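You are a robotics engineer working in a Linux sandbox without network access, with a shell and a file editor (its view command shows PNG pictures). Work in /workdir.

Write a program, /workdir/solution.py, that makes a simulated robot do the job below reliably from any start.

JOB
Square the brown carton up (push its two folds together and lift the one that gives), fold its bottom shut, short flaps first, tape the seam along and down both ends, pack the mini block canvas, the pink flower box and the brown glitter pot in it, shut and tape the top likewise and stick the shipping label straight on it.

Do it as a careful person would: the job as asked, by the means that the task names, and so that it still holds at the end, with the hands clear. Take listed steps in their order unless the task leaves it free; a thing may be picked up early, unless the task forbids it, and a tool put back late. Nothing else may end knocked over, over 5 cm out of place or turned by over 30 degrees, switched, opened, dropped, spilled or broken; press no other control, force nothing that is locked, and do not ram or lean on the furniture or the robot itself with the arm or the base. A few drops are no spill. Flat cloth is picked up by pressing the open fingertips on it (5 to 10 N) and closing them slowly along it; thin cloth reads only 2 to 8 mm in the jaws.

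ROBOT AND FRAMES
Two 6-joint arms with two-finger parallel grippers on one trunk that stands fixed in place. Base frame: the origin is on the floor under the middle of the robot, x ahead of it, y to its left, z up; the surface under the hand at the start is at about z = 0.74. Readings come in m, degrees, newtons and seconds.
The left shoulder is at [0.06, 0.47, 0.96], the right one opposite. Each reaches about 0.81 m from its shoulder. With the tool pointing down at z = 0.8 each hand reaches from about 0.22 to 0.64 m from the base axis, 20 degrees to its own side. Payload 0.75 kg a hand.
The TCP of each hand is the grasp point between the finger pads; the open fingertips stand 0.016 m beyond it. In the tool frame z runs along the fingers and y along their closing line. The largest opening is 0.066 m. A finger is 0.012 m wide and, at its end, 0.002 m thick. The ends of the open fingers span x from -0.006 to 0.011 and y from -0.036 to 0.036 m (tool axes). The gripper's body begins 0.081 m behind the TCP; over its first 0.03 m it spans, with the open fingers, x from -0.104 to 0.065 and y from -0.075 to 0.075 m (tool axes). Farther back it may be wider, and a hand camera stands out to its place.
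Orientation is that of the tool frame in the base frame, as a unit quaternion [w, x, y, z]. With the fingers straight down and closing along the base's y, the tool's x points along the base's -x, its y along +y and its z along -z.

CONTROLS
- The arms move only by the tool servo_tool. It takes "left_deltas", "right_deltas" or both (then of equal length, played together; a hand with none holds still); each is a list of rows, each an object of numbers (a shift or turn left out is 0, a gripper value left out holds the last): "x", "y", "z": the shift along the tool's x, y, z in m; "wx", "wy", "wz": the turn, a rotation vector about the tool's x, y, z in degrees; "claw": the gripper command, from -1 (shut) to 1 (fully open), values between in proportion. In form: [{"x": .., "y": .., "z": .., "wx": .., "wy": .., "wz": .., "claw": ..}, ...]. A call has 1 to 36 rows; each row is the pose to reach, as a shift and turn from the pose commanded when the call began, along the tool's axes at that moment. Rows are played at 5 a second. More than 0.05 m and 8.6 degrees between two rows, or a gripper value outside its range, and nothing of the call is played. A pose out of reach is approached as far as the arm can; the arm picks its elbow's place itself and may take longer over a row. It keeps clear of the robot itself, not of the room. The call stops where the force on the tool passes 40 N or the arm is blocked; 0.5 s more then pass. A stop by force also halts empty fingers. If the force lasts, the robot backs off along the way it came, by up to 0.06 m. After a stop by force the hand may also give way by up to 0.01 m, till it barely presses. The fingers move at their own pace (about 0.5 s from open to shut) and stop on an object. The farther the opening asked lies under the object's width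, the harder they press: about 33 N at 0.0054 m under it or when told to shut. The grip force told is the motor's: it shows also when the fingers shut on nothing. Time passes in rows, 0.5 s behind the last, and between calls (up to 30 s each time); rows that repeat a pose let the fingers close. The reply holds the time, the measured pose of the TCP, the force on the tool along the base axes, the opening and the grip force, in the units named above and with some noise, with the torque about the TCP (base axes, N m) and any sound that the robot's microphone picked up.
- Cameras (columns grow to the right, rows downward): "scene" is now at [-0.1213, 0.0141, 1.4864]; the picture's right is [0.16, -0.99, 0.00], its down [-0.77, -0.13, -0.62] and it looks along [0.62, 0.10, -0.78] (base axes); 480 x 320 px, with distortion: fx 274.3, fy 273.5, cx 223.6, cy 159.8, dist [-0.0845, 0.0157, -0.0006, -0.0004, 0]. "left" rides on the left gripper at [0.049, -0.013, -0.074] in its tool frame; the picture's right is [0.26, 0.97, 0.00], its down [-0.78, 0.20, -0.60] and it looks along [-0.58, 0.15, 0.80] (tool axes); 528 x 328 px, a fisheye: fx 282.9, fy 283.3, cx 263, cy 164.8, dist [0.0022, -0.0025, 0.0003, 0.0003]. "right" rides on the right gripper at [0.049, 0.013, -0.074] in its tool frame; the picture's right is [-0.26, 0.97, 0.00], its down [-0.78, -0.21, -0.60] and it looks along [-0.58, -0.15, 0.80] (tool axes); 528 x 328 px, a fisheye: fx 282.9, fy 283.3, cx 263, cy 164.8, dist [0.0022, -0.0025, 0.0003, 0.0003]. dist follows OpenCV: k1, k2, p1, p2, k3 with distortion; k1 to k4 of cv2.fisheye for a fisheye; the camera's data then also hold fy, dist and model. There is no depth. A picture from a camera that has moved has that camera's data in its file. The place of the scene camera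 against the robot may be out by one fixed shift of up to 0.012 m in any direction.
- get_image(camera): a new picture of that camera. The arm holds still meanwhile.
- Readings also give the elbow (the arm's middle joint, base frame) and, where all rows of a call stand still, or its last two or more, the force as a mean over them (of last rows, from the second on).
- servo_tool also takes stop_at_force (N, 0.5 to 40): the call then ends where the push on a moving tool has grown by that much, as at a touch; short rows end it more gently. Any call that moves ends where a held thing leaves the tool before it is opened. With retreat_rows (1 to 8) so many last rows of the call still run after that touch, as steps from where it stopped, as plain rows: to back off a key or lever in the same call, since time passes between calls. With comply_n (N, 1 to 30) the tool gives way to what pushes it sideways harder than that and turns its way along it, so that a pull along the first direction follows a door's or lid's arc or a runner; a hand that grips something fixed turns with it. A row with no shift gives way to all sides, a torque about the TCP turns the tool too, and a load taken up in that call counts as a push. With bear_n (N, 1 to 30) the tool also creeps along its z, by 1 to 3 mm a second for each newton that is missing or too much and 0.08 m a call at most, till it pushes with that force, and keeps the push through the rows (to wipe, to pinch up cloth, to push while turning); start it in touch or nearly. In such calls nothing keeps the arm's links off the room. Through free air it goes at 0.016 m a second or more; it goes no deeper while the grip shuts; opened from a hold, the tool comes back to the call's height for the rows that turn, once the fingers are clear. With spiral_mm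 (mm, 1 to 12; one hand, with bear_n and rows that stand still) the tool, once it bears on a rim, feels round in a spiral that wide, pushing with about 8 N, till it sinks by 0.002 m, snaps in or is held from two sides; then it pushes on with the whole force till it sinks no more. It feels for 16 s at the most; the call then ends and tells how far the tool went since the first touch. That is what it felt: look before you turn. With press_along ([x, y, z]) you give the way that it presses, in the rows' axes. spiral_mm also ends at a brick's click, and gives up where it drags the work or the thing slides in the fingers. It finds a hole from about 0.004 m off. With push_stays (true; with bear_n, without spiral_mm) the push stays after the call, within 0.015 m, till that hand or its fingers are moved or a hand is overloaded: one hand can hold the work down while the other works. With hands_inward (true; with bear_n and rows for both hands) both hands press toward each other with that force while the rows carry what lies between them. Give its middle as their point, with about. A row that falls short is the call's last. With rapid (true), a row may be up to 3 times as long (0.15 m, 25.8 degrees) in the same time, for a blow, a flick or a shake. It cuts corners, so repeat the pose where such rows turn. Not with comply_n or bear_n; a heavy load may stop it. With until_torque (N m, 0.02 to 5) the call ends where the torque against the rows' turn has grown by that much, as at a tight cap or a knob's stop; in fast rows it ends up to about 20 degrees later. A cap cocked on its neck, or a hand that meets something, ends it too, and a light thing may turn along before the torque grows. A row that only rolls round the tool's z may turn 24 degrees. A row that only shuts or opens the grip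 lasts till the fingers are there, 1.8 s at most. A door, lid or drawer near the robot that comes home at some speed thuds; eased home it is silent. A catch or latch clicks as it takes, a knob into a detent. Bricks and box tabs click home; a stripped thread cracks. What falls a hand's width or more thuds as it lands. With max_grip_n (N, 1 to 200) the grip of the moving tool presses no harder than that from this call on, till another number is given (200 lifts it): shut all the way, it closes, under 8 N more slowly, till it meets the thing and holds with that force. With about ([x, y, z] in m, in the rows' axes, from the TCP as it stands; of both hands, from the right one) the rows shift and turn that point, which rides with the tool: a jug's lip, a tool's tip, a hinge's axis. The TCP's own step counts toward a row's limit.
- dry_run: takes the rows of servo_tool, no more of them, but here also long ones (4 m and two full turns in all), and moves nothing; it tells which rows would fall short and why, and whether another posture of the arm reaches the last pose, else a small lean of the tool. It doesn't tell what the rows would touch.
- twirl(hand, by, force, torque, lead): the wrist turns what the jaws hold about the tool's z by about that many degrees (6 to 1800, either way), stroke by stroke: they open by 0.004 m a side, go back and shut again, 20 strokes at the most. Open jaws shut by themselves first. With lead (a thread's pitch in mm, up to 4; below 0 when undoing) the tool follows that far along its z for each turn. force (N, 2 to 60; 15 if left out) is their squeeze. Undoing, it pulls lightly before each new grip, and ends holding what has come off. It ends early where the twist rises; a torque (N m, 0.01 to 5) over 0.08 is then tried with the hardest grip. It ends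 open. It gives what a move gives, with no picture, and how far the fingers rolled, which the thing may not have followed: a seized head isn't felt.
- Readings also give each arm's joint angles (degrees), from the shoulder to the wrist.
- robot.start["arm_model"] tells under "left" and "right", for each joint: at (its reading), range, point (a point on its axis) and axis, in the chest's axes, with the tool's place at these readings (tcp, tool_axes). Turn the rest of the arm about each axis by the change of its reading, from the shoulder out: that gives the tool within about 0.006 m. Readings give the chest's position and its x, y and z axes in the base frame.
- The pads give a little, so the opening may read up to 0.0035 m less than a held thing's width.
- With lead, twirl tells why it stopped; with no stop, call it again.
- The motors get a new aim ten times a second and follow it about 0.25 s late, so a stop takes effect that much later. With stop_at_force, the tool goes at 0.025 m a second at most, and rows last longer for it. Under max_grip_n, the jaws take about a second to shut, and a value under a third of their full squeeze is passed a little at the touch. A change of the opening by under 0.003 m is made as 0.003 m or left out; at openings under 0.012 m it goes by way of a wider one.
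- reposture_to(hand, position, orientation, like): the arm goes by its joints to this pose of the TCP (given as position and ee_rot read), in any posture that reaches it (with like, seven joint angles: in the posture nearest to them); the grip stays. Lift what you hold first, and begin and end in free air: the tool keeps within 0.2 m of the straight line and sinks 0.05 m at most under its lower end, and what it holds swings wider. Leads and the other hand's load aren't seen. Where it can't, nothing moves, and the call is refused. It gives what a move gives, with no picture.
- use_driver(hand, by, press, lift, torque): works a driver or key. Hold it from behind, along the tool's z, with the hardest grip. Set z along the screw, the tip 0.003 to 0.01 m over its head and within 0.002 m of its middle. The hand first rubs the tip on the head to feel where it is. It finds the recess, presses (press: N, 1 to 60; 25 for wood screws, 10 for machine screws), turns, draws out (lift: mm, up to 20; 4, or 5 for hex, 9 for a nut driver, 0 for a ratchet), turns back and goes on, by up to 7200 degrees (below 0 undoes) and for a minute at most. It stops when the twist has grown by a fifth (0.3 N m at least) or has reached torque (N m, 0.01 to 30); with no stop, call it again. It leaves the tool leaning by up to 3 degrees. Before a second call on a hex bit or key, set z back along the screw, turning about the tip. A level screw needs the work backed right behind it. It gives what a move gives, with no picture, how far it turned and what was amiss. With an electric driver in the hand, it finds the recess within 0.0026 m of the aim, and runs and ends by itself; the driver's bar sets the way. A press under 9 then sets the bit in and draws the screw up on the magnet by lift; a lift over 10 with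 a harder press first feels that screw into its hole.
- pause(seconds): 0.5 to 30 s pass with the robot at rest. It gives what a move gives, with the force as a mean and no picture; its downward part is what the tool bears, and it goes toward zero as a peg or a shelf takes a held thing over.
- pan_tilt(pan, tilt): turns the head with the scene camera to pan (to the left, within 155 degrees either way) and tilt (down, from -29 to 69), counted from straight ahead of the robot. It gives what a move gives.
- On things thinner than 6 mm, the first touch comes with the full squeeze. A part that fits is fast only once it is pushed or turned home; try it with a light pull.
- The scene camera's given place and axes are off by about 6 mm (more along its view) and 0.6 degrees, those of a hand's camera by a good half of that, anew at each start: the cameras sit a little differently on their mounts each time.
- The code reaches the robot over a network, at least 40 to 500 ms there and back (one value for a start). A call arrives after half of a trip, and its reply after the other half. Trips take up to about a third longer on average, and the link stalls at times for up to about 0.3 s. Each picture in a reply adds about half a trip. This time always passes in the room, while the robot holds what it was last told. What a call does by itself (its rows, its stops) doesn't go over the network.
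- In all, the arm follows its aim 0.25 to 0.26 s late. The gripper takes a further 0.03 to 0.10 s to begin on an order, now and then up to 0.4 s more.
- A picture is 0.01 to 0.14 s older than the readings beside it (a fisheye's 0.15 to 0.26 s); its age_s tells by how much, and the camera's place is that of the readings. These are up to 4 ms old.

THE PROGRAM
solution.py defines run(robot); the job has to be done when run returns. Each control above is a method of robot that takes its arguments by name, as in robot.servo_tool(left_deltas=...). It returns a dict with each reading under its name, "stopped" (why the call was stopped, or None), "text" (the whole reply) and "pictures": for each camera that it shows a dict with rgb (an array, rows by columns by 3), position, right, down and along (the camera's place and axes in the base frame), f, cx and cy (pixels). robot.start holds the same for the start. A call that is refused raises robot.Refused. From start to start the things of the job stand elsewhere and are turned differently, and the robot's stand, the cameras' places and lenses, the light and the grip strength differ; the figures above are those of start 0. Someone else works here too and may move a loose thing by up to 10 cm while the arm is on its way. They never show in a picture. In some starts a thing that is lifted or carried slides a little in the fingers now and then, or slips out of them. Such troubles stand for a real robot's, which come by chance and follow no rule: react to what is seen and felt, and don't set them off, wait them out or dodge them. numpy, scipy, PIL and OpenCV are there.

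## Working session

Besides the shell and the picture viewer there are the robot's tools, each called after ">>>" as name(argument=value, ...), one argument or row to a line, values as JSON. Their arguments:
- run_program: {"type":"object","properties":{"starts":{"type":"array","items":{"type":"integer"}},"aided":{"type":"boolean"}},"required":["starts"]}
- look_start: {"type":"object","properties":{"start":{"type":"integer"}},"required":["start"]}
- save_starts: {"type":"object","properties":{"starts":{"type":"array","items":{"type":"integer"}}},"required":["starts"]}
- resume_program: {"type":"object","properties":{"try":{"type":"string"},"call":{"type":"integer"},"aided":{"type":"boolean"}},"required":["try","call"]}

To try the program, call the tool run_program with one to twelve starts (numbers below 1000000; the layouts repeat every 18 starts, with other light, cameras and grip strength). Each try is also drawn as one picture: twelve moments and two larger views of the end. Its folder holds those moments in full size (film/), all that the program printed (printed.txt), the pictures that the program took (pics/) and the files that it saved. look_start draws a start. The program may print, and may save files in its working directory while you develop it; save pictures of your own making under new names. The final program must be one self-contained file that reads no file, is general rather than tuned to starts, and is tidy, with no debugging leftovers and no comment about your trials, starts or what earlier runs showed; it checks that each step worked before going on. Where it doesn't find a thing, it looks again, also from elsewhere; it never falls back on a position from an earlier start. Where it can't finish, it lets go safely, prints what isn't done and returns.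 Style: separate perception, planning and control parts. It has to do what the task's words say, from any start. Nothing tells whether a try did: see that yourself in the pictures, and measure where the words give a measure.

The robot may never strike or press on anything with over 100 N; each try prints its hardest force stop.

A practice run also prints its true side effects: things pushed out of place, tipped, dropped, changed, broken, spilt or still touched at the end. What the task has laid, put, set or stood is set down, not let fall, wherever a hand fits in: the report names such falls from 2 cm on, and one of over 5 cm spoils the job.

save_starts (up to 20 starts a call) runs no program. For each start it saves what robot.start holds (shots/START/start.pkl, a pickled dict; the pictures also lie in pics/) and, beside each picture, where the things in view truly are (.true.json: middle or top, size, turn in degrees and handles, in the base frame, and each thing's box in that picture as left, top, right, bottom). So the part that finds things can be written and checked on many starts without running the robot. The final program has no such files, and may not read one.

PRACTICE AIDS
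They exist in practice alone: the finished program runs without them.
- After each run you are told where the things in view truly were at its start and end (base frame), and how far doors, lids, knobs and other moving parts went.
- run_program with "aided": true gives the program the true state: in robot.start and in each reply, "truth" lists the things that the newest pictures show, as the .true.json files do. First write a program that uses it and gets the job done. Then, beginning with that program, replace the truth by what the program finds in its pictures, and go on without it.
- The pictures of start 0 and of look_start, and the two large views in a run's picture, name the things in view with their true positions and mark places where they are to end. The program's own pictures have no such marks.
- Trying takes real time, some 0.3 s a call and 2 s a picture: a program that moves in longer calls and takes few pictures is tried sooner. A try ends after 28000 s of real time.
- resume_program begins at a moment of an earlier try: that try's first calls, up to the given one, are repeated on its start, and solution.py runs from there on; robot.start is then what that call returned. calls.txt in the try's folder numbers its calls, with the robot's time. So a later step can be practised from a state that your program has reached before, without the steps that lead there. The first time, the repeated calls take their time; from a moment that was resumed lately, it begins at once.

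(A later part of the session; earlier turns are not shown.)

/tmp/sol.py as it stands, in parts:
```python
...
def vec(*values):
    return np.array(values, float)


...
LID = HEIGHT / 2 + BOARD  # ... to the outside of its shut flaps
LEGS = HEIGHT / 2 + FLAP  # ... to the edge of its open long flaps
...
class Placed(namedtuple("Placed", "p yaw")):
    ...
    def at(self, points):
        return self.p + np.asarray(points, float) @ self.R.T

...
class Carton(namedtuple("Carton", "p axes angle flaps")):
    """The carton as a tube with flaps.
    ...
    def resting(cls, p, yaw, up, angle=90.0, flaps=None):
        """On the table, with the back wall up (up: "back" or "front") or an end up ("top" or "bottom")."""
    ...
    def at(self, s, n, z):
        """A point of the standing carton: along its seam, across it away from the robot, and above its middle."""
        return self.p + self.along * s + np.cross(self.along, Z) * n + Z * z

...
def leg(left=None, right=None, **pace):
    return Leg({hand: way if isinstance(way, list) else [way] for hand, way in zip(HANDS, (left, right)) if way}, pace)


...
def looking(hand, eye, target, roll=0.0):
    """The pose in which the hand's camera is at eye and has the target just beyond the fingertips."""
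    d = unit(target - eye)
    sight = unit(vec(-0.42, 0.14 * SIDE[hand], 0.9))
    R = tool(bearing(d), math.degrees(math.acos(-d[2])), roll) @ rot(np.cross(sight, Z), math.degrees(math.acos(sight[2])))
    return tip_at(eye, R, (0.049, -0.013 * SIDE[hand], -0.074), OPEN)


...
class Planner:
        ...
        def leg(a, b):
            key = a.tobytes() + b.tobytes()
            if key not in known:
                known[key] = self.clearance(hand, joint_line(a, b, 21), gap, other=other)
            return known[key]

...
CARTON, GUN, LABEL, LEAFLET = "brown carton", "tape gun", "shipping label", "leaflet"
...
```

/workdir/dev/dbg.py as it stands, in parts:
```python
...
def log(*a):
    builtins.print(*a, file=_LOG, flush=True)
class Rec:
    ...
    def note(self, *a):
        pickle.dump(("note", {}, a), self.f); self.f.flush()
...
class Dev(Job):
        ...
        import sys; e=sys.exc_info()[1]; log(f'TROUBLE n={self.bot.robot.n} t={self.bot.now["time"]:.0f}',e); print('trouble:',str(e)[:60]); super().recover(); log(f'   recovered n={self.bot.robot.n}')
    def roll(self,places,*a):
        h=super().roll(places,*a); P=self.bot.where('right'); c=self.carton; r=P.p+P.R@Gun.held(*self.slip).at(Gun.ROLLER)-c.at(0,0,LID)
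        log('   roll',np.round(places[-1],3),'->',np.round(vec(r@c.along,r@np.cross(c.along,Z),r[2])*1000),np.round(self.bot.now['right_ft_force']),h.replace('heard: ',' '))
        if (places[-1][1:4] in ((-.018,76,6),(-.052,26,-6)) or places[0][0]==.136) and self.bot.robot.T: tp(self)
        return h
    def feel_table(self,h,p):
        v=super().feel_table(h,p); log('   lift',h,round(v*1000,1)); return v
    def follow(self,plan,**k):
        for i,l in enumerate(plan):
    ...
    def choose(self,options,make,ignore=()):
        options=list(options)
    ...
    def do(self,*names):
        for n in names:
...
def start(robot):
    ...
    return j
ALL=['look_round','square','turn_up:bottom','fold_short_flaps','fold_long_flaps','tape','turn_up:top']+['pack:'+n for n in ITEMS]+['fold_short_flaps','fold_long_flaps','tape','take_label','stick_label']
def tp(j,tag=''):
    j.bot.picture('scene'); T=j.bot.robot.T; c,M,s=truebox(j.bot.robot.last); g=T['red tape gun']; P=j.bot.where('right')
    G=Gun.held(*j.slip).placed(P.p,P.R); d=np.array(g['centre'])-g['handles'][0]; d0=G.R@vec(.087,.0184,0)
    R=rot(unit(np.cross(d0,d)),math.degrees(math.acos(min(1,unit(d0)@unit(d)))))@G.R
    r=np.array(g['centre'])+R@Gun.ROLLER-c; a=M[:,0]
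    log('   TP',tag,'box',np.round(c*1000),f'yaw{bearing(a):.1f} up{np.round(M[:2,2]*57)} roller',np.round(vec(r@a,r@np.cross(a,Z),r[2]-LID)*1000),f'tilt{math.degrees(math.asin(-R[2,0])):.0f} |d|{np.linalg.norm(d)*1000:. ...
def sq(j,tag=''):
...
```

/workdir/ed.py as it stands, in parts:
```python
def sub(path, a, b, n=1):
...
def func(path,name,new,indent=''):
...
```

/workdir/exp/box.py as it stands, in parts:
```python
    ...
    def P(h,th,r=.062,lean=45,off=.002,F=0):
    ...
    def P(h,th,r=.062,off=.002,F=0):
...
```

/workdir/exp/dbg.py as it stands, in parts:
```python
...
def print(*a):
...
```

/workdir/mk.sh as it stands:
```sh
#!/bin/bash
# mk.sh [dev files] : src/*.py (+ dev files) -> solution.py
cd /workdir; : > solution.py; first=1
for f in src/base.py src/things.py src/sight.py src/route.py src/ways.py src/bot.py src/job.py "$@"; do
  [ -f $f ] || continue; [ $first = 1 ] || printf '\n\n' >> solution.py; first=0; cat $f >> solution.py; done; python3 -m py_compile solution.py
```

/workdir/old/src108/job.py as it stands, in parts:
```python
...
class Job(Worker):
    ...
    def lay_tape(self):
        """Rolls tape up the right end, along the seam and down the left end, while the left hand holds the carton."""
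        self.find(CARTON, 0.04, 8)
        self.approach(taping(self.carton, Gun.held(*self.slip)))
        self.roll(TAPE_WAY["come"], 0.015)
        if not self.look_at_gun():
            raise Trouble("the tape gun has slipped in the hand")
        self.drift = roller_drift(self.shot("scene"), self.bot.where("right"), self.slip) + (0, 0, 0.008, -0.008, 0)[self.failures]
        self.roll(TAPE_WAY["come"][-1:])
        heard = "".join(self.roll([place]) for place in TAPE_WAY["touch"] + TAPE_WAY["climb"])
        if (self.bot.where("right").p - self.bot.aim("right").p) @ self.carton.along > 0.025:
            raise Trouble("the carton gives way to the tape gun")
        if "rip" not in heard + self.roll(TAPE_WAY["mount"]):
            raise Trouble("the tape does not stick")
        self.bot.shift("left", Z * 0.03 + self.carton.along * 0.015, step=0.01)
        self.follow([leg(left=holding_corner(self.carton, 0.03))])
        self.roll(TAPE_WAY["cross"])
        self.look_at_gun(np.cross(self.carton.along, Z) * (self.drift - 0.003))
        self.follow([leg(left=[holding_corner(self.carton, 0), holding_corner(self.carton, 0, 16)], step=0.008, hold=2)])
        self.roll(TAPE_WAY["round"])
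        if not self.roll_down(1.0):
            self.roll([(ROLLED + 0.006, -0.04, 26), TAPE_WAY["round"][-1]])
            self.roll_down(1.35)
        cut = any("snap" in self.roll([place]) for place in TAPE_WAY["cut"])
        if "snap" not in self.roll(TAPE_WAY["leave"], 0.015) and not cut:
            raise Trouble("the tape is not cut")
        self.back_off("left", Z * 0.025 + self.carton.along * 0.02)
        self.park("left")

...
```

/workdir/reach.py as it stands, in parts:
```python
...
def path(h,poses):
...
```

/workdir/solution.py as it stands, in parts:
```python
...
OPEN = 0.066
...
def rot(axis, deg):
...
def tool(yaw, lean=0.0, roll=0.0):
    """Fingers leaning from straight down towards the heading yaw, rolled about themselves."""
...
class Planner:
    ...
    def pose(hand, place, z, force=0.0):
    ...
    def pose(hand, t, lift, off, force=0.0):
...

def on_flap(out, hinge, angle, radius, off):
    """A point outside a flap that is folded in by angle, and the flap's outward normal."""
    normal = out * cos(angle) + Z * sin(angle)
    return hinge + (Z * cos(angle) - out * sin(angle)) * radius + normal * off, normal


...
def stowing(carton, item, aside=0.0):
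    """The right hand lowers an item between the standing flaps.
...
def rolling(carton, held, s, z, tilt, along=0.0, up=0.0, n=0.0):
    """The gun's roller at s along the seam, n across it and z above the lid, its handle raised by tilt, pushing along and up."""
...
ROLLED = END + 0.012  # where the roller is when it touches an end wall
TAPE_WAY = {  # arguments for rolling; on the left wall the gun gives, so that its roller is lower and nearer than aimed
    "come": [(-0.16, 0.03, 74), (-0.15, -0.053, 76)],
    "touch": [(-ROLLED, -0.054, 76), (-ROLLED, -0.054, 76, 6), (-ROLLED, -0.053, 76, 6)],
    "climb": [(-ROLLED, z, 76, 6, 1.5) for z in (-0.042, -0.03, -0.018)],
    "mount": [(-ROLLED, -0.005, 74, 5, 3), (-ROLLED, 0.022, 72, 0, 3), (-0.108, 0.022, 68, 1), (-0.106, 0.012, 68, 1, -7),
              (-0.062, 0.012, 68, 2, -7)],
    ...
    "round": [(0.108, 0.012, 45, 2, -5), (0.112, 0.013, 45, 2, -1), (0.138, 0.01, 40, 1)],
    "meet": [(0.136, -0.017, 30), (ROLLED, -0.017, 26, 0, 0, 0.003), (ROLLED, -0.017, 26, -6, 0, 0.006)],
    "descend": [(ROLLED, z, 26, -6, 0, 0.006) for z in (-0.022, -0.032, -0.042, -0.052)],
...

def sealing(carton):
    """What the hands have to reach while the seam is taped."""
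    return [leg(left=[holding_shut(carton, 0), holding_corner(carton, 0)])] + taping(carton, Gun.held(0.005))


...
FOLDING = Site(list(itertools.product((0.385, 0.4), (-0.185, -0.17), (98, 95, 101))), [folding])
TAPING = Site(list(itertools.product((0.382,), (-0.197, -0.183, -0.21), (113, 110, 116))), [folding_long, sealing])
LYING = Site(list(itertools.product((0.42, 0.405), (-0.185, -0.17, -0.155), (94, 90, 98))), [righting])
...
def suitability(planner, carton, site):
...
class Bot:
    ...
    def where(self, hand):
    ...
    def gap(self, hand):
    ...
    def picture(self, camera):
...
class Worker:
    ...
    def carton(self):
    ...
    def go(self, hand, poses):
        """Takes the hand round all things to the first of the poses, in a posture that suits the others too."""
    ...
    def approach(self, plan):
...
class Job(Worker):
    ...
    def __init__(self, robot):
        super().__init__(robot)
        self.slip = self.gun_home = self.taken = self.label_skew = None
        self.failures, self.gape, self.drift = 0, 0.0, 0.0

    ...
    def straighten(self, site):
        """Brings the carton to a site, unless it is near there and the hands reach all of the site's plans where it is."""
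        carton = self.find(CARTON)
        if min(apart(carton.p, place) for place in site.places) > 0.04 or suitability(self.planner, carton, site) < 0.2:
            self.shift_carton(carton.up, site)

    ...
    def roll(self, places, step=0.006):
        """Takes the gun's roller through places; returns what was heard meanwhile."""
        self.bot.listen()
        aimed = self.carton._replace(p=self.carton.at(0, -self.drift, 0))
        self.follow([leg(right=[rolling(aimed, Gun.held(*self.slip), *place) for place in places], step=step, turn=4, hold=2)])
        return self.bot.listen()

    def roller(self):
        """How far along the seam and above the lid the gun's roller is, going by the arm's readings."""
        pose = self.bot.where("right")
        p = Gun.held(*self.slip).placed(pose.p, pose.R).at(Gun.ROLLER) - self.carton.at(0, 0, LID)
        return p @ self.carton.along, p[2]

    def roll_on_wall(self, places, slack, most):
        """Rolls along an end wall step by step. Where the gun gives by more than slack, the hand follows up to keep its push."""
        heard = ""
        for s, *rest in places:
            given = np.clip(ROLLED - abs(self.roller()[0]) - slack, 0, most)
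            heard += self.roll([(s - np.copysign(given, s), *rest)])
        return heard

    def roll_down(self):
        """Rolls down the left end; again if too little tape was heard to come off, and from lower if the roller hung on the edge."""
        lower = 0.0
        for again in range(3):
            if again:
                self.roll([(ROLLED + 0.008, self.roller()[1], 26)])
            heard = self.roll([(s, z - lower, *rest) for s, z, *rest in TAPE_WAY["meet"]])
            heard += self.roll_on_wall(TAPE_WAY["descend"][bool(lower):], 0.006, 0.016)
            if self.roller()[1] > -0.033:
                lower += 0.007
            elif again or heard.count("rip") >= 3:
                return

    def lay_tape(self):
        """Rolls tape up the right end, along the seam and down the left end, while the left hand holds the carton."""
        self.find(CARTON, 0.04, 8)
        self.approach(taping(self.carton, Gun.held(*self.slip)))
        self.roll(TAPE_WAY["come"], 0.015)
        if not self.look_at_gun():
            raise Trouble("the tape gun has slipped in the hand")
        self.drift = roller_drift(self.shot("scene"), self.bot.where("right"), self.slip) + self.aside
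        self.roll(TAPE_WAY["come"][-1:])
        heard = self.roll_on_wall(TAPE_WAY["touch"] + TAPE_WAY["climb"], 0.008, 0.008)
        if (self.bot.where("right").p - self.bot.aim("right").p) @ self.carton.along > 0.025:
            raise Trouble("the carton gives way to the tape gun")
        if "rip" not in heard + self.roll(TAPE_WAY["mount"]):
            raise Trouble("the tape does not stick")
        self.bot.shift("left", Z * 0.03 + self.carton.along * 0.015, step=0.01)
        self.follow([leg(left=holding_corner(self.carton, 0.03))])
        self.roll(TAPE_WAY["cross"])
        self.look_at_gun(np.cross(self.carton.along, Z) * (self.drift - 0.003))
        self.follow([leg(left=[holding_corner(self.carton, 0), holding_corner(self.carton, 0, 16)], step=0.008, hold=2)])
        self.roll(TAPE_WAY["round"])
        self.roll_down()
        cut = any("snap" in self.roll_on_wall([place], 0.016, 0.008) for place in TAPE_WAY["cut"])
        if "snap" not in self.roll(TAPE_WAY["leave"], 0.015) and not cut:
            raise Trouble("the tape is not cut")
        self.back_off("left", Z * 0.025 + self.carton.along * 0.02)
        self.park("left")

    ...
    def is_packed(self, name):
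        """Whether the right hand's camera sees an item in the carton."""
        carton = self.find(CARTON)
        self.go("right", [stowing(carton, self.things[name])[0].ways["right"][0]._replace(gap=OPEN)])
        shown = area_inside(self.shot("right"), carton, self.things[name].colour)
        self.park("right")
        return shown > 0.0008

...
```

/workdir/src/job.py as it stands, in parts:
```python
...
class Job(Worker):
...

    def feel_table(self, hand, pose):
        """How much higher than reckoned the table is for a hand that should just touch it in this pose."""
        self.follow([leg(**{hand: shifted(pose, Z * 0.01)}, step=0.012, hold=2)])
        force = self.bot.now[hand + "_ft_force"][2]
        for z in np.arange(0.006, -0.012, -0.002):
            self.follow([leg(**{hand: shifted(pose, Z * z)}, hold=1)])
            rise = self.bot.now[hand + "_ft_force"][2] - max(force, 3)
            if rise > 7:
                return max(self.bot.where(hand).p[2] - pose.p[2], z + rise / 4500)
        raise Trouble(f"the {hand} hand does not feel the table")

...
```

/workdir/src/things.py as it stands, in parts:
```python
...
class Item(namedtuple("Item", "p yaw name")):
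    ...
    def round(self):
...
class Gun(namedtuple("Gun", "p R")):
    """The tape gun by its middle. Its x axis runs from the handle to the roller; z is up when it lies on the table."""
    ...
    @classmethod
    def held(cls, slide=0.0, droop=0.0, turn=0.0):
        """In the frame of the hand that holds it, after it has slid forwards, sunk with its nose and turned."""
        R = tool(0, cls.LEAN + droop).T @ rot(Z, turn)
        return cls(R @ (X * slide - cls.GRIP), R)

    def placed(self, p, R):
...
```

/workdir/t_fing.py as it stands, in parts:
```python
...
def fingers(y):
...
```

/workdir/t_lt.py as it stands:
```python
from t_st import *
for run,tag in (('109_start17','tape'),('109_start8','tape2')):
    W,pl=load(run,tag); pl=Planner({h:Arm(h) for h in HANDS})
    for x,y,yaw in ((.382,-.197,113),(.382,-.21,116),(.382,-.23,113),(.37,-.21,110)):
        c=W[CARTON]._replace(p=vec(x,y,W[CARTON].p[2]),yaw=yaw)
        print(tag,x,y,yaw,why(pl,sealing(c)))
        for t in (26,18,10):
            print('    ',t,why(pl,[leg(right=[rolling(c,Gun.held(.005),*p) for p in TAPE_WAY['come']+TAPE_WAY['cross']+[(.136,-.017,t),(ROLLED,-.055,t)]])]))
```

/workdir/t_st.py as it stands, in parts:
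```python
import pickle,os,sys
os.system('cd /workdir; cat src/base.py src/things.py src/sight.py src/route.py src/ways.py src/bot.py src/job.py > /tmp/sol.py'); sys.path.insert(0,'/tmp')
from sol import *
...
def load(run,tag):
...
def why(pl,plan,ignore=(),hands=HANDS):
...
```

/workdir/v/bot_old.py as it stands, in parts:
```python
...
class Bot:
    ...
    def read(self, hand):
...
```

```bash
cd /workdir && sed -i "s/c=W\[CARTON\]._replace(.*/c=Carton.resting(vec(x,y,0),yaw,W[CARTON].up,90,W[CARTON].flaps)/" t_lt.py && python3 t_lt.py 2>&1 | tail -40; sed -n 130,200p src/base.py
```

```text
tape 0.382 -0.197 113  | l m20 j1=50@0.83 c157 atform@0.83 | r m11 j4=-94@0.53 c106 atform@0.59
     26  | r m10 j4=-95@0.91 c103 atform@0.97
     18  | r m7 j4=-98@0.91 c74 atform@0.97
     10  | r m-5 j1=73@0.91 c44 atform@0.97
tape 0.382 -0.21 116  | l m20 j1=50@0.80 c159 atform@0.80 | r m6 j3=169@0.00 c106 atform@0.59
     26  | r m6 j3=169@0.00 c103 atform@0.97
     18  | r m6 j3=169@0.00 c74 atform@0.97
     10  | r m6 j3=169@0.00 c44 atform@0.97
tape 0.382 -0.23 113  | l m11 j1=59@0.83 c139 atform@0.83 | r m6 j3=169@0.00 c106 atform@0.59
     26  | r m6 j3=169@0.00 c103 atform@0.97
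     18  | r m6 j3=169@0.00 c74 atform@0.97
     10  | r m6 j3=169@0.00 c44 atform@0.97
tape 0.37 -0.21 110  | l m15 j1=55@0.83 c149 atform@0.83 | r m6 j5=-169@0.00 c106 atform@0.59
     26  | r m6 j5=-169@0.00 c103 atform@0.97
     18  | r m6 j5=-169@0.00 c74 atform@0.97
     10  | r m-12 j1=75@0.91 c44 atform@0.97
tape2 0.382 -0.197 113  | l m14 j1=56@0.83 c106 atform@0.00 | r m13 j1=57@0.59 c30 atform@0.59
     26  | r m13 j1=57@0.97 c27 atform@0.97
     18  | r m4 j1=66@0.97 c-3 atform@0.97
     10  | r m-9 j1=79@0.91 c-30 atform@0.97
tape2 0.382 -0.21 116  | l m14 j1=56@0.80 c104 atform@0.00 | r m13 j3=162@0.00 c30 atform@0.59
     26  | r m13 j3=162@0.00 c27 atform@0.97
     18  | r m12 j1=58@0.97 c-3 atform@0.97
     10  | r m4 j1=66@0.97 c-30 atform@0.97
tape2 0.382 -0.23 113  | l m6 j1=64@0.83 c106 atform@0.00 | r m14 j3=161@0.00 c30 atform@0.59
     26  | r m14 j3=161@0.00 c27 atform@0.97
     18  | r m11 j4=-94@0.91 c-3 atform@0.97
     10  | r m4 j1=66@0.97 c-30 atform@0.97
tape2 0.37 -0.21 110  | l m10 j1=60@0.83 c99 atform@0.00 | r m12 j1=58@0.59 c30 atform@0.59
     26  | r m12 j1=58@0.97 c27 atform@0.97
     18  | r m3 j1=67@0.97 c-3 atform@0.97
     10  | r m-12 j1=82@0.91 c-30 atform@0.97
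        return np.linalg.norm(np.maximum(d, 0), axis=-1) + np.minimum(d.max(-1), 0)


class Arm:
    """Kinematics of one arm; its joints are waist, shoulder, elbow, forearm roll, wrist bend and wrist roll."""
    UPPER, FORE, HAND = vec(0.05955, 0, 0.3), 0.3, 0.1998
    LOW = vec(-175, -104, 2, -175, -105, -175)
    HIGH = vec(175, 70, 178, 175, 126, 175)
    TOOL = np.array([[0, 0, 1.0], [0, 1, 0], [-1, 0, 0]])

    def __init__(self, hand, error=np.zeros(15)):
        """error: true joint angles less their readings, the shoulder's shift, and the camera's shift and turn."""
        self.hand, self.side = hand, SIDE[hand]
        self.shoulder = vec(0.06, 0.47 * self.side, 0.96) + error[6:9]
        self.offset, self.mount = error[:6], error[9:]

    def chain(self, q):
        """The tool's place and axes, and a point and an axis for each joint."""
        s = self.side
        R0 = rot(Z, -s * q[0])
        R1 = R0 @ rot(Y, q[1])
        elbow = self.shoulder + R1 @ self.UPPER
        R2 = R1 @ rot(Y, q[2] - 90)
        wrist = elbow + R2[:, 0] * self.FORE
        R3 = R2 @ rot(X, -s * q[3])
        R4 = R3 @ rot(Y, q[4])
        R5 = R4 @ rot(X, -s * q[5])
        axes = [-s * Z, R0[:, 1], R0[:, 1], -s * R2[:, 0], R3[:, 1], -s * R4[:, 0]]
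        points = [self.shoulder, self.shoulder, elbow, wrist, wrist, wrist]
        return wrist + R5[:, 0] * self.HAND, R5 @ self.TOOL, np.array(points), np.array(axes)

    def fk(self, q):
        return self.chain(q)[:2]

    def ik(self, p, R, near=None):
        """Joint angles for a pose; beyond its reach the elbow comes out as overstretched."""
        s = self.side
        w = p - R[:, 2] * self.HAND - self.shoulder
        r, d, a = math.hypot(w[0], w[1]), np.linalg.norm(w), np.linalg.norm(self.UPPER)
        crank = math.degrees(math.atan2(self.UPPER[0], self.UPPER[2]))
        c1 = (a * a + d * d - self.FORE ** 2) / (2 * a * d)
        c2 = (d * d - a * a - self.FORE ** 2) / (2 * a * self.FORE)
        q0 = -s * bearing(w)
        q1 = math.degrees(math.atan2(r, w[2]) - math.acos(min(c1, 1))) - crank
        q2 = math.degrees(math.acos(np.clip(c2, -1, 1))) + crank - 200 * max(0.0, c2 - 1)
        M = (rot(Z, -s * q0) @ rot(Y, q1 + q2 - 90)).T @ R @ self.TOOL.T
        bend = math.degrees(math.acos(np.clip(M[0, 0], -1, 1)))
        q3, q5 = -s * bearing((-M[2, 0], M[1, 0])), -s * bearing((M[0, 2], M[0, 1]))
        q = vec(q0, q1, q2, wrap(q3), bend, wrap(q5))
        options = [q, self.flipped(q)]
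        if near is None:
            return min(options, key=lambda o: abs(o[3]))
        for o in options:
            o[[3, 5]] = near[[3, 5]] + wrap(o[[3, 5]] - near[[3, 5]])
        return min(options, key=lambda o: np.abs(o - near).sum())

    @staticmethod
    def flipped(q):
        """The other posture of the wrist for the same pose."""
        return vec(*q[:3], wrap(q[3] + 180), -q[4], wrap(q[5] + 180))

    def margin(self, q):
        """By how many degrees true joint angles stay inside their ranges and short of a stretched elbow."""
        read = q - self.offset
        return min((read - self.LOW).min(), (self.HIGH - read).min(), q[2] - 20)

    def weight(self, q):
        """The torque of the arm's own weight on each joint."""
        p, _, points, axes = self.chain(q)
        links = [(0.8, points[1] + points[2], 2), (0.7, points[2] + points[3], 4), (0.9, points[3] + p, 5)]
        return sum((np.cross(ends / 2 - points, -9.81 * mass * Z) * axes).sum(1) * (np.arange(6) < n)
```

```bash
cd /workdir && rm -rf old/src109 && cp -r src old/src109 && cat ed.py && cat > t_x.py <<'E'
from t_st import *
W,pl=load('109_start12','pack_pot')
for x,y,yaw in ((.385,-.185,98),(.42,-.16,92),(.36,-.22,105)):
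  c=Carton.resting(vec(x,y,0),yaw,'top',90,W[CARTON].flaps)
  for back in (.04,.06,.08):
    for up in (.14,.17):
        print(back,up,why(pl,[leg(right=looking('right',c.at(-back,0,LEGS+up),c.at(0.01,0,-LID)))]))
E
python3 t_x.py
```

```text
def sub(path, a, b, n=1):
    s=open(path).read(); assert s.count(a)>=1,(path,a); open(path,'w').write(s.replace(a,b) if n==0 else s.replace(a,b,n))

import re
def func(path,name,new,indent=''):
    s=open(path).read(); m=re.search(rf'^{indent}def {name}\(.*?(?=^\n+(?:{indent}\S|\S)|\Z)',s,re.S|re.M); assert m,name
    open(path,'w').write(s[:m.start()]+new+s[m.end():])
W='src/ways.py'; J='src/job.py'; B='src/bot.py'; D='dev/dbg.py'; S='src/sight.py'
0.04 0.14  | r m24 j4=101@0.00 c34 carton@0.00
0.04 0.17  | r m18 j4=107@0.00 c64 carton@0.00
0.06 0.14  | r m27 j4=98@0.00 c36 carton@0.00
0.06 0.17  | r m21 j4=104@0.00 c65 carton@0.00
0.08 0.14  | r m30 j4=95@0.00 c38 carton@0.00
0.08 0.17  | r m24 j4=101@0.00 c67 carton@0.00
0.04 0.14  | r m15 j4=109@0.00 c34 carton@0.00
0.04 0.17  | r m9 j4=116@0.00 c64 carton@0.00
0.06 0.14  | r m20 j4=105@0.00 c36 carton@0.00
0.06 0.17  | r m14 j4=111@0.00 c65 carton@0.00
0.08 0.14  | r m24 j4=101@0.00 c38 carton@0.00
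0.08 0.17  | r m18 j4=107@0.00 c67 carton@0.00
0.04 0.14  | r m30 j4=95@0.00 c34 carton@0.00
0.04 0.17  | r m24 j4=101@0.00 c64 carton@0.00
0.06 0.14  | r m32 j4=93@0.00 c36 carton@0.00
0.06 0.17  | r m26 j4=99@0.00 c65 carton@0.00
0.08 0.14  | r m34 j4=91@0.00 c38 carton@0.00
0.08 0.17  | r m28 j4=97@0.00 c67 carton@0.00
```

```bash
cd /workdir && cat > /tmp/e.py <<'E'
import sys; sys.path.insert(0,'/workdir')
from ed import *
sub('src/things.py','''    def held(cls, slide=0.0, droop=0.0, turn=0.0):
        """In the frame of the hand that holds it, after it has slid forwards, sunk with its nose and turned."""
        R = tool(0, cls.LEAN + droop).T @ rot(Z, turn)''','''    def held(cls, slide=0.0, droop=0.0, turn=0.0, pry=0.0):
        """In the frame of the hand that holds it, after it has slid forwards, sunk with its nose, turned and pried the jaws."""
        R = rot(Z, pry) @ tool(0, cls.LEAN + droop).T @ rot(Z, turn)''')
sub(W,'''TAPE_WAY = {  # arguments for rolling; on the left wall the gun gives, so that its roller is lower and nearer than aimed
    "come": [(-0.16, 0.03, 74), (-0.15, -0.053, 76)],''','''TAPE_WAY = {  # arguments for rolling
    "hover": [(-0.15, 0.06, 70), (-0.085, 0.035, 70)],
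    "come": [(-0.16, 0.03, 74), (-0.15, -0.053, 76)],''')
s=open(W).read(); a=s.index('    "meet": ['); b=s.index('def sealing')
open(W,'w').write(s[:a]+'''    "cut": [(ROLLED, z, tilt, -7, 0, 0.004) for z, tilt in ((-0.052, 36), (-0.05, 44), (-0.048, 50), (-0.044, 56))],
    "leave": [(0.155, -0.04, 45), (0.17, 0.04, 70), (0.05, 0.1, 70), (-0.12, 0.06, 65)]}


def descent(tilt):
    """The way down the left end. The lower the gun's handle is, the harder the jaws can press its roller on."""
    return [(0.14, -0.016, tilt + 4), (ROLLED, -0.018, tilt, 0, 0, 0.002),
            *((ROLLED, z, tilt, -5, 0, 0.003) for z in (-0.018, -0.018, -0.021, -0.029, -0.037, -0.045, -0.052))]


def taping(carton, held, tilt=22):
    ways = list(TAPE_WAY.values())
    return [leg(right=[rolling(carton, held, *place) for place in way]) for way in ways[:-2] + [descent(tilt)] + ways[-2:]]


'''+s[b:])
sub(W,"(0.382,), (-0.197, -0.183, -0.21), (113, 110, 116)","(0.382,), (-0.205, -0.192, -0.218), (113, 110, 116)")
sub(W,'''def on_flap(''','''def over_opening(carton):
    """The right hand's camera looks down into the open carton."""
    return [leg(right=looking("right", carton.at(-0.07, 0, LEGS + 0.15), carton.at(0.01, 0, -LID)))]


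def on_flap(''')
sub(J,'''        self.go("right", [stowing(carton, self.things[name])[0].ways["right"][0]._replace(gap=OPEN)])''','''        self.approach(over_opening(carton))''')
sub(J,"self.failures, self.gape, self.drift = 0, 0.0, 0.0","self.failures, self.gape, self.drift, self.pry = 0, 0.0, 0.0, 0.0")
sub(J,"carton, site) < 0.2:","carton, site) < 0.35:")
sub(J,"rolling(aimed, Gun.held(*self.slip), *place)","rolling(aimed, Gun.held(*self.slip, self.pry), *place)")
sub(J,"p = Gun.held(*self.slip).placed(pose.p","p = Gun.held(*self.slip, self.pry).placed(pose.p")
func(J,'roll_on_wall','''    def roll_up(self):
        """Rolls up the right end step by step. Where the gun gives, the hand follows up to keep its push."""
        heard = ""
        for s, *rest in TAPE_WAY["touch"] + TAPE_WAY["climb"]:
            heard += self.roll([(s + np.clip(ROLLED + self.roller()[0] - 0.008, 0, 0.008), *rest)])
        return heard
''','    ')
func(J,'roll_down','''    def roll_down(self):
        """Rolls down the left end step by step. Where the gun pries the jaws, the hand rolls against it to keep its push.

        That is done again if too little tape was heard to come off, and from lower if the roller hung on the edge.
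        """
        options = [(0, 18), (0.1, 22), (0.3, 26), (0.5, 30)]
        way = descent(*self.choose(options, lambda tilt: taping(self.carton, Gun.held(*self.slip), tilt), (CARTON,)))
        top = 0.0
        for again in range(3):
            if again:
                self.roll([(way[0][0], self.roller()[1], way[0][2])])
            places = [(s, min(z, top), *rest) for s, z, *rest in way]
            heard = self.roll(places[:3])
            for place in places[3:]:
                self.pry = np.clip(self.pry + np.clip((ROLLED - self.roller()[0]) / 0.0016, -2, 6), 0, 18)
                heard += self.roll([place])
            if self.roller()[1] > -0.033:
                top = places[2][1] - 0.007
            elif again or heard.count("rip") >= 3:
                return
''','    ')
sub(J,'''        self.roll(TAPE_WAY["come"], 0.015)
''','''        self.pry = 0.0
        self.roll(TAPE_WAY["hover"], 0.015)
        self.roll(TAPE_WAY["come"], 0.015)
''')
sub(J,'''self.roll_on_wall(TAPE_WAY["touch"] + TAPE_WAY["climb"], 0.008, 0.008)''','self.roll_up()')
sub(J,'''self.roll_on_wall([place], 0.016, 0.008) for''','self.roll([place]) for')
sub(J,'''        self.roll(TAPE_WAY["cross"])
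''','''        for place in TAPE_WAY["cross"]:
            self.roll([place])
''')
func(D,'roll','''    def roll(self,places,*a):
        h=super().roll(places,*a); P=self.bot.where('right'); c=self.carton; r=P.p+P.R@Gun.held(*self.slip,self.pry).at(Gun.ROLLER)-c.at(0,0,LID); e=places[-1]
        log('   roll',np.round(e,3),'->',np.round(vec(r@c.along,r@np.cross(c.along,Z),r[2])*1000),np.round(self.bot.now['right_ft_force']),f"g{self.bot.gap('right')*1e4-218:.0f}p{self.pry:.0f}"*int(e[0]>.12),h.replace('heard: ',' '))
        if self.bot.robot.T:
            if e[0] in(-.085,-.062,.02,.085): self.bot.picture('right'); self.bot.robot.note('seam',e,tuple(c),self.slip,self.drift); tp(self)
            elif e[1:4]==(-.018,76,6) or (len(e)>3 and e[3]==-5 and (len(places)>1 or e[1] in(-.029,-.052))) or 'snap' in h: tp(self)
        return h
''','    ')
sub(D,"G=Gun.held(*j.slip).placed(P.p,P.R);","G=Gun.held(*j.slip,j.pry).placed(P.p,P.R);")
sub(D,"    log('   TP',tag,","    j.bot.robot.note('tp',c,M,r)\n    log('   TP',tag,")
E
python3 /tmp/e.py && cat > dev/x.py <<'E'
TRIES=3
def run(robot):
    j=start(robot); j.do(*ALL)
E
./mk.sh dev/dbg.py dev/x.py && python3 -c "import ast;ast.parse(open('solution.py').read())" && cat > t_x.py <<'E'
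from t_st import *
for run,tag in (('109_start17','tape'),('109_start8','tape2'),('109_start11','tape2'),('109_start1','tape2'),('109_start15','tape2'),('109_start12','tape')):
    W,pl=load(run,tag)
    print(run,tag,[round(suitability(pl,Carton.resting(vec(x,y,0),yaw,W[CARTON].up,90,W[CARTON].flaps),TAPING),1) for x,y,yaw in TAPING.places])
E
python3 t_x.py | sed 's/np.float64//g'
```

```text
109_start17 tape [(0.7), (0.5), (0.3), (0.6), (-5.1), (0.7), (0.6), (0.5), (-0.2)]
109_start8 tape2 [(0.8), (0.5), (0.9), (0.6), (-0.0), 1.0, (0.6), (0.3), (-1.4)]
109_start11 tape2 [(0.7), (0.1), (0.8), (0.2), (-1.7), (0.7), (0.5), (0.1), (0.8)]
109_start1 tape2 [(0.5), (0.3), 1.0, (0.4), (-0.7), (0.9), (0.6), (0.2), (0.9)]
109_start15 tape2 [(0.9), (0.4), (0.8), (0.5), (-0.4), (0.9), (0.6), (0.3), (0.4)]
109_start12 tape [(0.9), (0.6), (0.6), (0.8), (-5.8), (1.0), (0.9), (0.7), (0.2)]Traceback (most recent call last):
  File "/tmp/e.py", line 88, in <module>
    sub(D,"G=Gun.held(*j.slip).placed(P.p,P.R);","G=Gun.held(*j.slip,j.pry).placed(P.p,P.R);")
    ~~~^^^^^^^^^^^^^^^^^^^^^^^^^^^^^^^^^^^^^^^^^^^^^^^^^^^^^^^^^^^^^^^^^^^^^^^^^^^^^^^^^^^^^^^
  File "/workdir/ed.py", line 2, in sub
    s=open(path).read(); assert s.count(a)>=1,(path,a); open(path,'w').write(s.replace(a,b) if n==0 else s.replace(a,b,n))
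                                ^^^^^^^^^^^^^
AssertionError: ('dev/dbg.py', 'G=Gun.held(*j.slip).placed(P.p,P.R);')
```

```bash
cd /workdir && python3 - <<'E'
from ed import *
s=open('solution.py').read()
a=s.index("    def feel_table(self,h,p):"); b=s.index("TRIES=3")
d=open(D).read(); assert 'def feel_table' not in d
open(D,'w').write(d+s[a:b].rstrip()+'\n')
sub(D,"G=Gun.held(*j.slip).placed(P.p,P.R);","G=Gun.held(*j.slip,j.pry).placed(P.p,P.R);")
sub(D,"    log('   TP',tag,","    j.bot.robot.note('tp',c,M,r)\n    log('   TP',tag,")
E
tail -4 dev/dbg.py | cut -c1-120; wc -l dev/dbg.py; cp dev/dbg.py old/dbg110.py; ./mk.sh dev/dbg.py dev/x.py && python3 -c "import ast;ast.parse(open('solution.py').read())"; grep -n "def lay_tape" -A32 src/job.py | tail -28
```

```text
        if self.bot.robot.T:
            if e[0] in(-.085,-.062,.02,.085): self.bot.picture('right'); self.bot.robot.note('seam',e,tuple(c),self.slip
            elif e[1:4]==(-.018,76,6) or (len(e)>3 and e[3]==-5 and (len(places)>1 or e[1] in(-.029,-.052))) or 'snap' i
        return h
99 dev/dbg.py
538-        self.roll(TAPE_WAY["hover"], 0.015)
539-        self.roll(TAPE_WAY["come"], 0.015)
540-        if not self.look_at_gun():
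541-            raise Trouble("the tape gun has slipped in the hand")
542-        self.drift = roller_drift(self.shot("scene"), self.bot.where("right"), self.slip) + self.aside
543-        self.roll(TAPE_WAY["come"][-1:])
544-        heard = self.roll_up()
545-        if (self.bot.where("right").p - self.bot.aim("right").p) @ self.carton.along > 0.025:
546-            raise Trouble("the carton gives way to the tape gun")
547-        if "rip" not in heard + self.roll(TAPE_WAY["mount"]):
548-            raise Trouble("the tape does not stick")
549-        self.bot.shift("left", Z * 0.03 + self.carton.along * 0.015, step=0.01)
550-        self.follow([leg(left=holding_corner(self.carton, 0.03))])
551-        for place in TAPE_WAY["cross"]:
552-            self.roll([place])
553-        self.look_at_gun(np.cross(self.carton.along, Z) * (self.drift - 0.003))
554-        self.follow([leg(left=[holding_corner(self.carton, 0), holding_corner(self.carton, 0, 16)], step=0.008, hold=2)])
555-        self.roll(TAPE_WAY["round"])
556-        self.roll_down()
557-        cut = any("snap" in self.roll([place]) for place in TAPE_WAY["cut"])
558-        if "snap" not in self.roll(TAPE_WAY["leave"], 0.015) and not cut:
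559-            raise Trouble("the tape is not cut")
560-        self.back_off("left", Z * 0.025 + self.carton.along * 0.02)
561-        self.park("left")
562-
563-    def is_taped(self):
564-        """Whether the flaps stay shut, and tape shows all along the seam and on both ends."""
565-        carton, across = self.find(CARTON), np.cross(self.carton.along, Z)Traceback (most recent call last):
  File "<stdin>", line 3, in <module>
ValueError: substring not found
```

```bash
cd /workdir && ls runs/109_start1 | grep -v state_; grep -rl "def slow(j" --include=*.py . /tmp/*.py 2>/dev/null; cat mk.sh
```

```text
calls.txt
film
film.png
log.txt
pics
printed.txt
rec.pkl
solution.py
./runs/105_start2/solution.py
./runs/105_start4/solution.py
./runs/108_start8/solution.py
./runs/106_start9/solution.py
./runs/108_start15/solution.py
./runs/093_start1/solution.py
./runs/107_start4/solution.py
./runs/099_start0/solution.py
./runs/106_start5/solution.py
./runs/107_start8/solution.py
./runs/107_start12/solution.py
./runs/108_start11/solution.py
./runs/098_start1/solution.py
./runs/106_start7/solution.py
./runs/103_start0/solution.py
./runs/106_start6/solution.py
./runs/106_start8/solution.py
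./runs/109_start15/solution.py
./runs/107_start5/solution.py
./runs/100_start0/solution.py
./runs/109_start17/solution.py
./runs/102_start0/solution.py
./runs/108_start12/solution.py
./runs/099_start1/solution.py
./runs/109_start1/solution.py
./runs/101_start0/solution.py
./runs/104_start3/solution.py
./runs/102_start1/solution.py
./runs/094_start0/solution.py
./runs/096_start1/solution.py
./runs/094_start1/solution.py
./runs/108_start16/solution.py
./runs/094_start2/solution.py
./runs/097_start1/solution.py
./runs/105_start0/solution.py
./runs/109_start11/solution.py
./runs/107_start10/solution.py
./runs/108_start4/solution.py
./runs/109_start12/solution.py
./runs/105_start3/solution.py
./runs/107_start14/solution.py
./runs/104_start0/solution.py
./runs/109_start8/solution.py
./runs/106_start4/solution.py
./runs/095_start1/solution.py
#!/bin/bash
# mk.sh [dev files] : src/*.py (+ dev files) -> solution.py
cd /workdir; : > solution.py; first=1
for f in src/base.py src/things.py src/sight.py src/route.py src/ways.py src/bot.py src/job.py "$@"; do
  [ -f $f ] || continue; [ $first = 1 ] || printf '\n\n' >> solution.py; first=0; cat $f >> solution.py; done; python3 -m py_compile solution.py
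```

```bash
cd /workdir && python3 - <<'E'
from ed import *
s=open('runs/109_start1/solution.py').read()
a=s.index("    def feel_table(self,h,p):"); b=s.index("TRIES=3")
d=open(D).read(); assert 'def feel_table' not in d
open(D,'w').write(d+s[a:b].rstrip()+'\n')
sub(D,"G=Gun.held(*j.slip).placed(P.p,P.R);","G=Gun.held(*j.slip,j.pry).placed(P.p,P.R);")
sub(D,"    log('   TP',tag,","    j.bot.robot.note('tp',c,M,r)\n    log('   TP',tag,")
E
wc -l dev/dbg.py; cp dev/dbg.py old/dbg110.py; ./mk.sh dev/dbg.py dev/x.py; tail -4 solution.py | cut -c1-80
```

```text
156 dev/dbg.py

TRIES=3
def run(robot):
    j=start(robot); j.do(*ALL)
```

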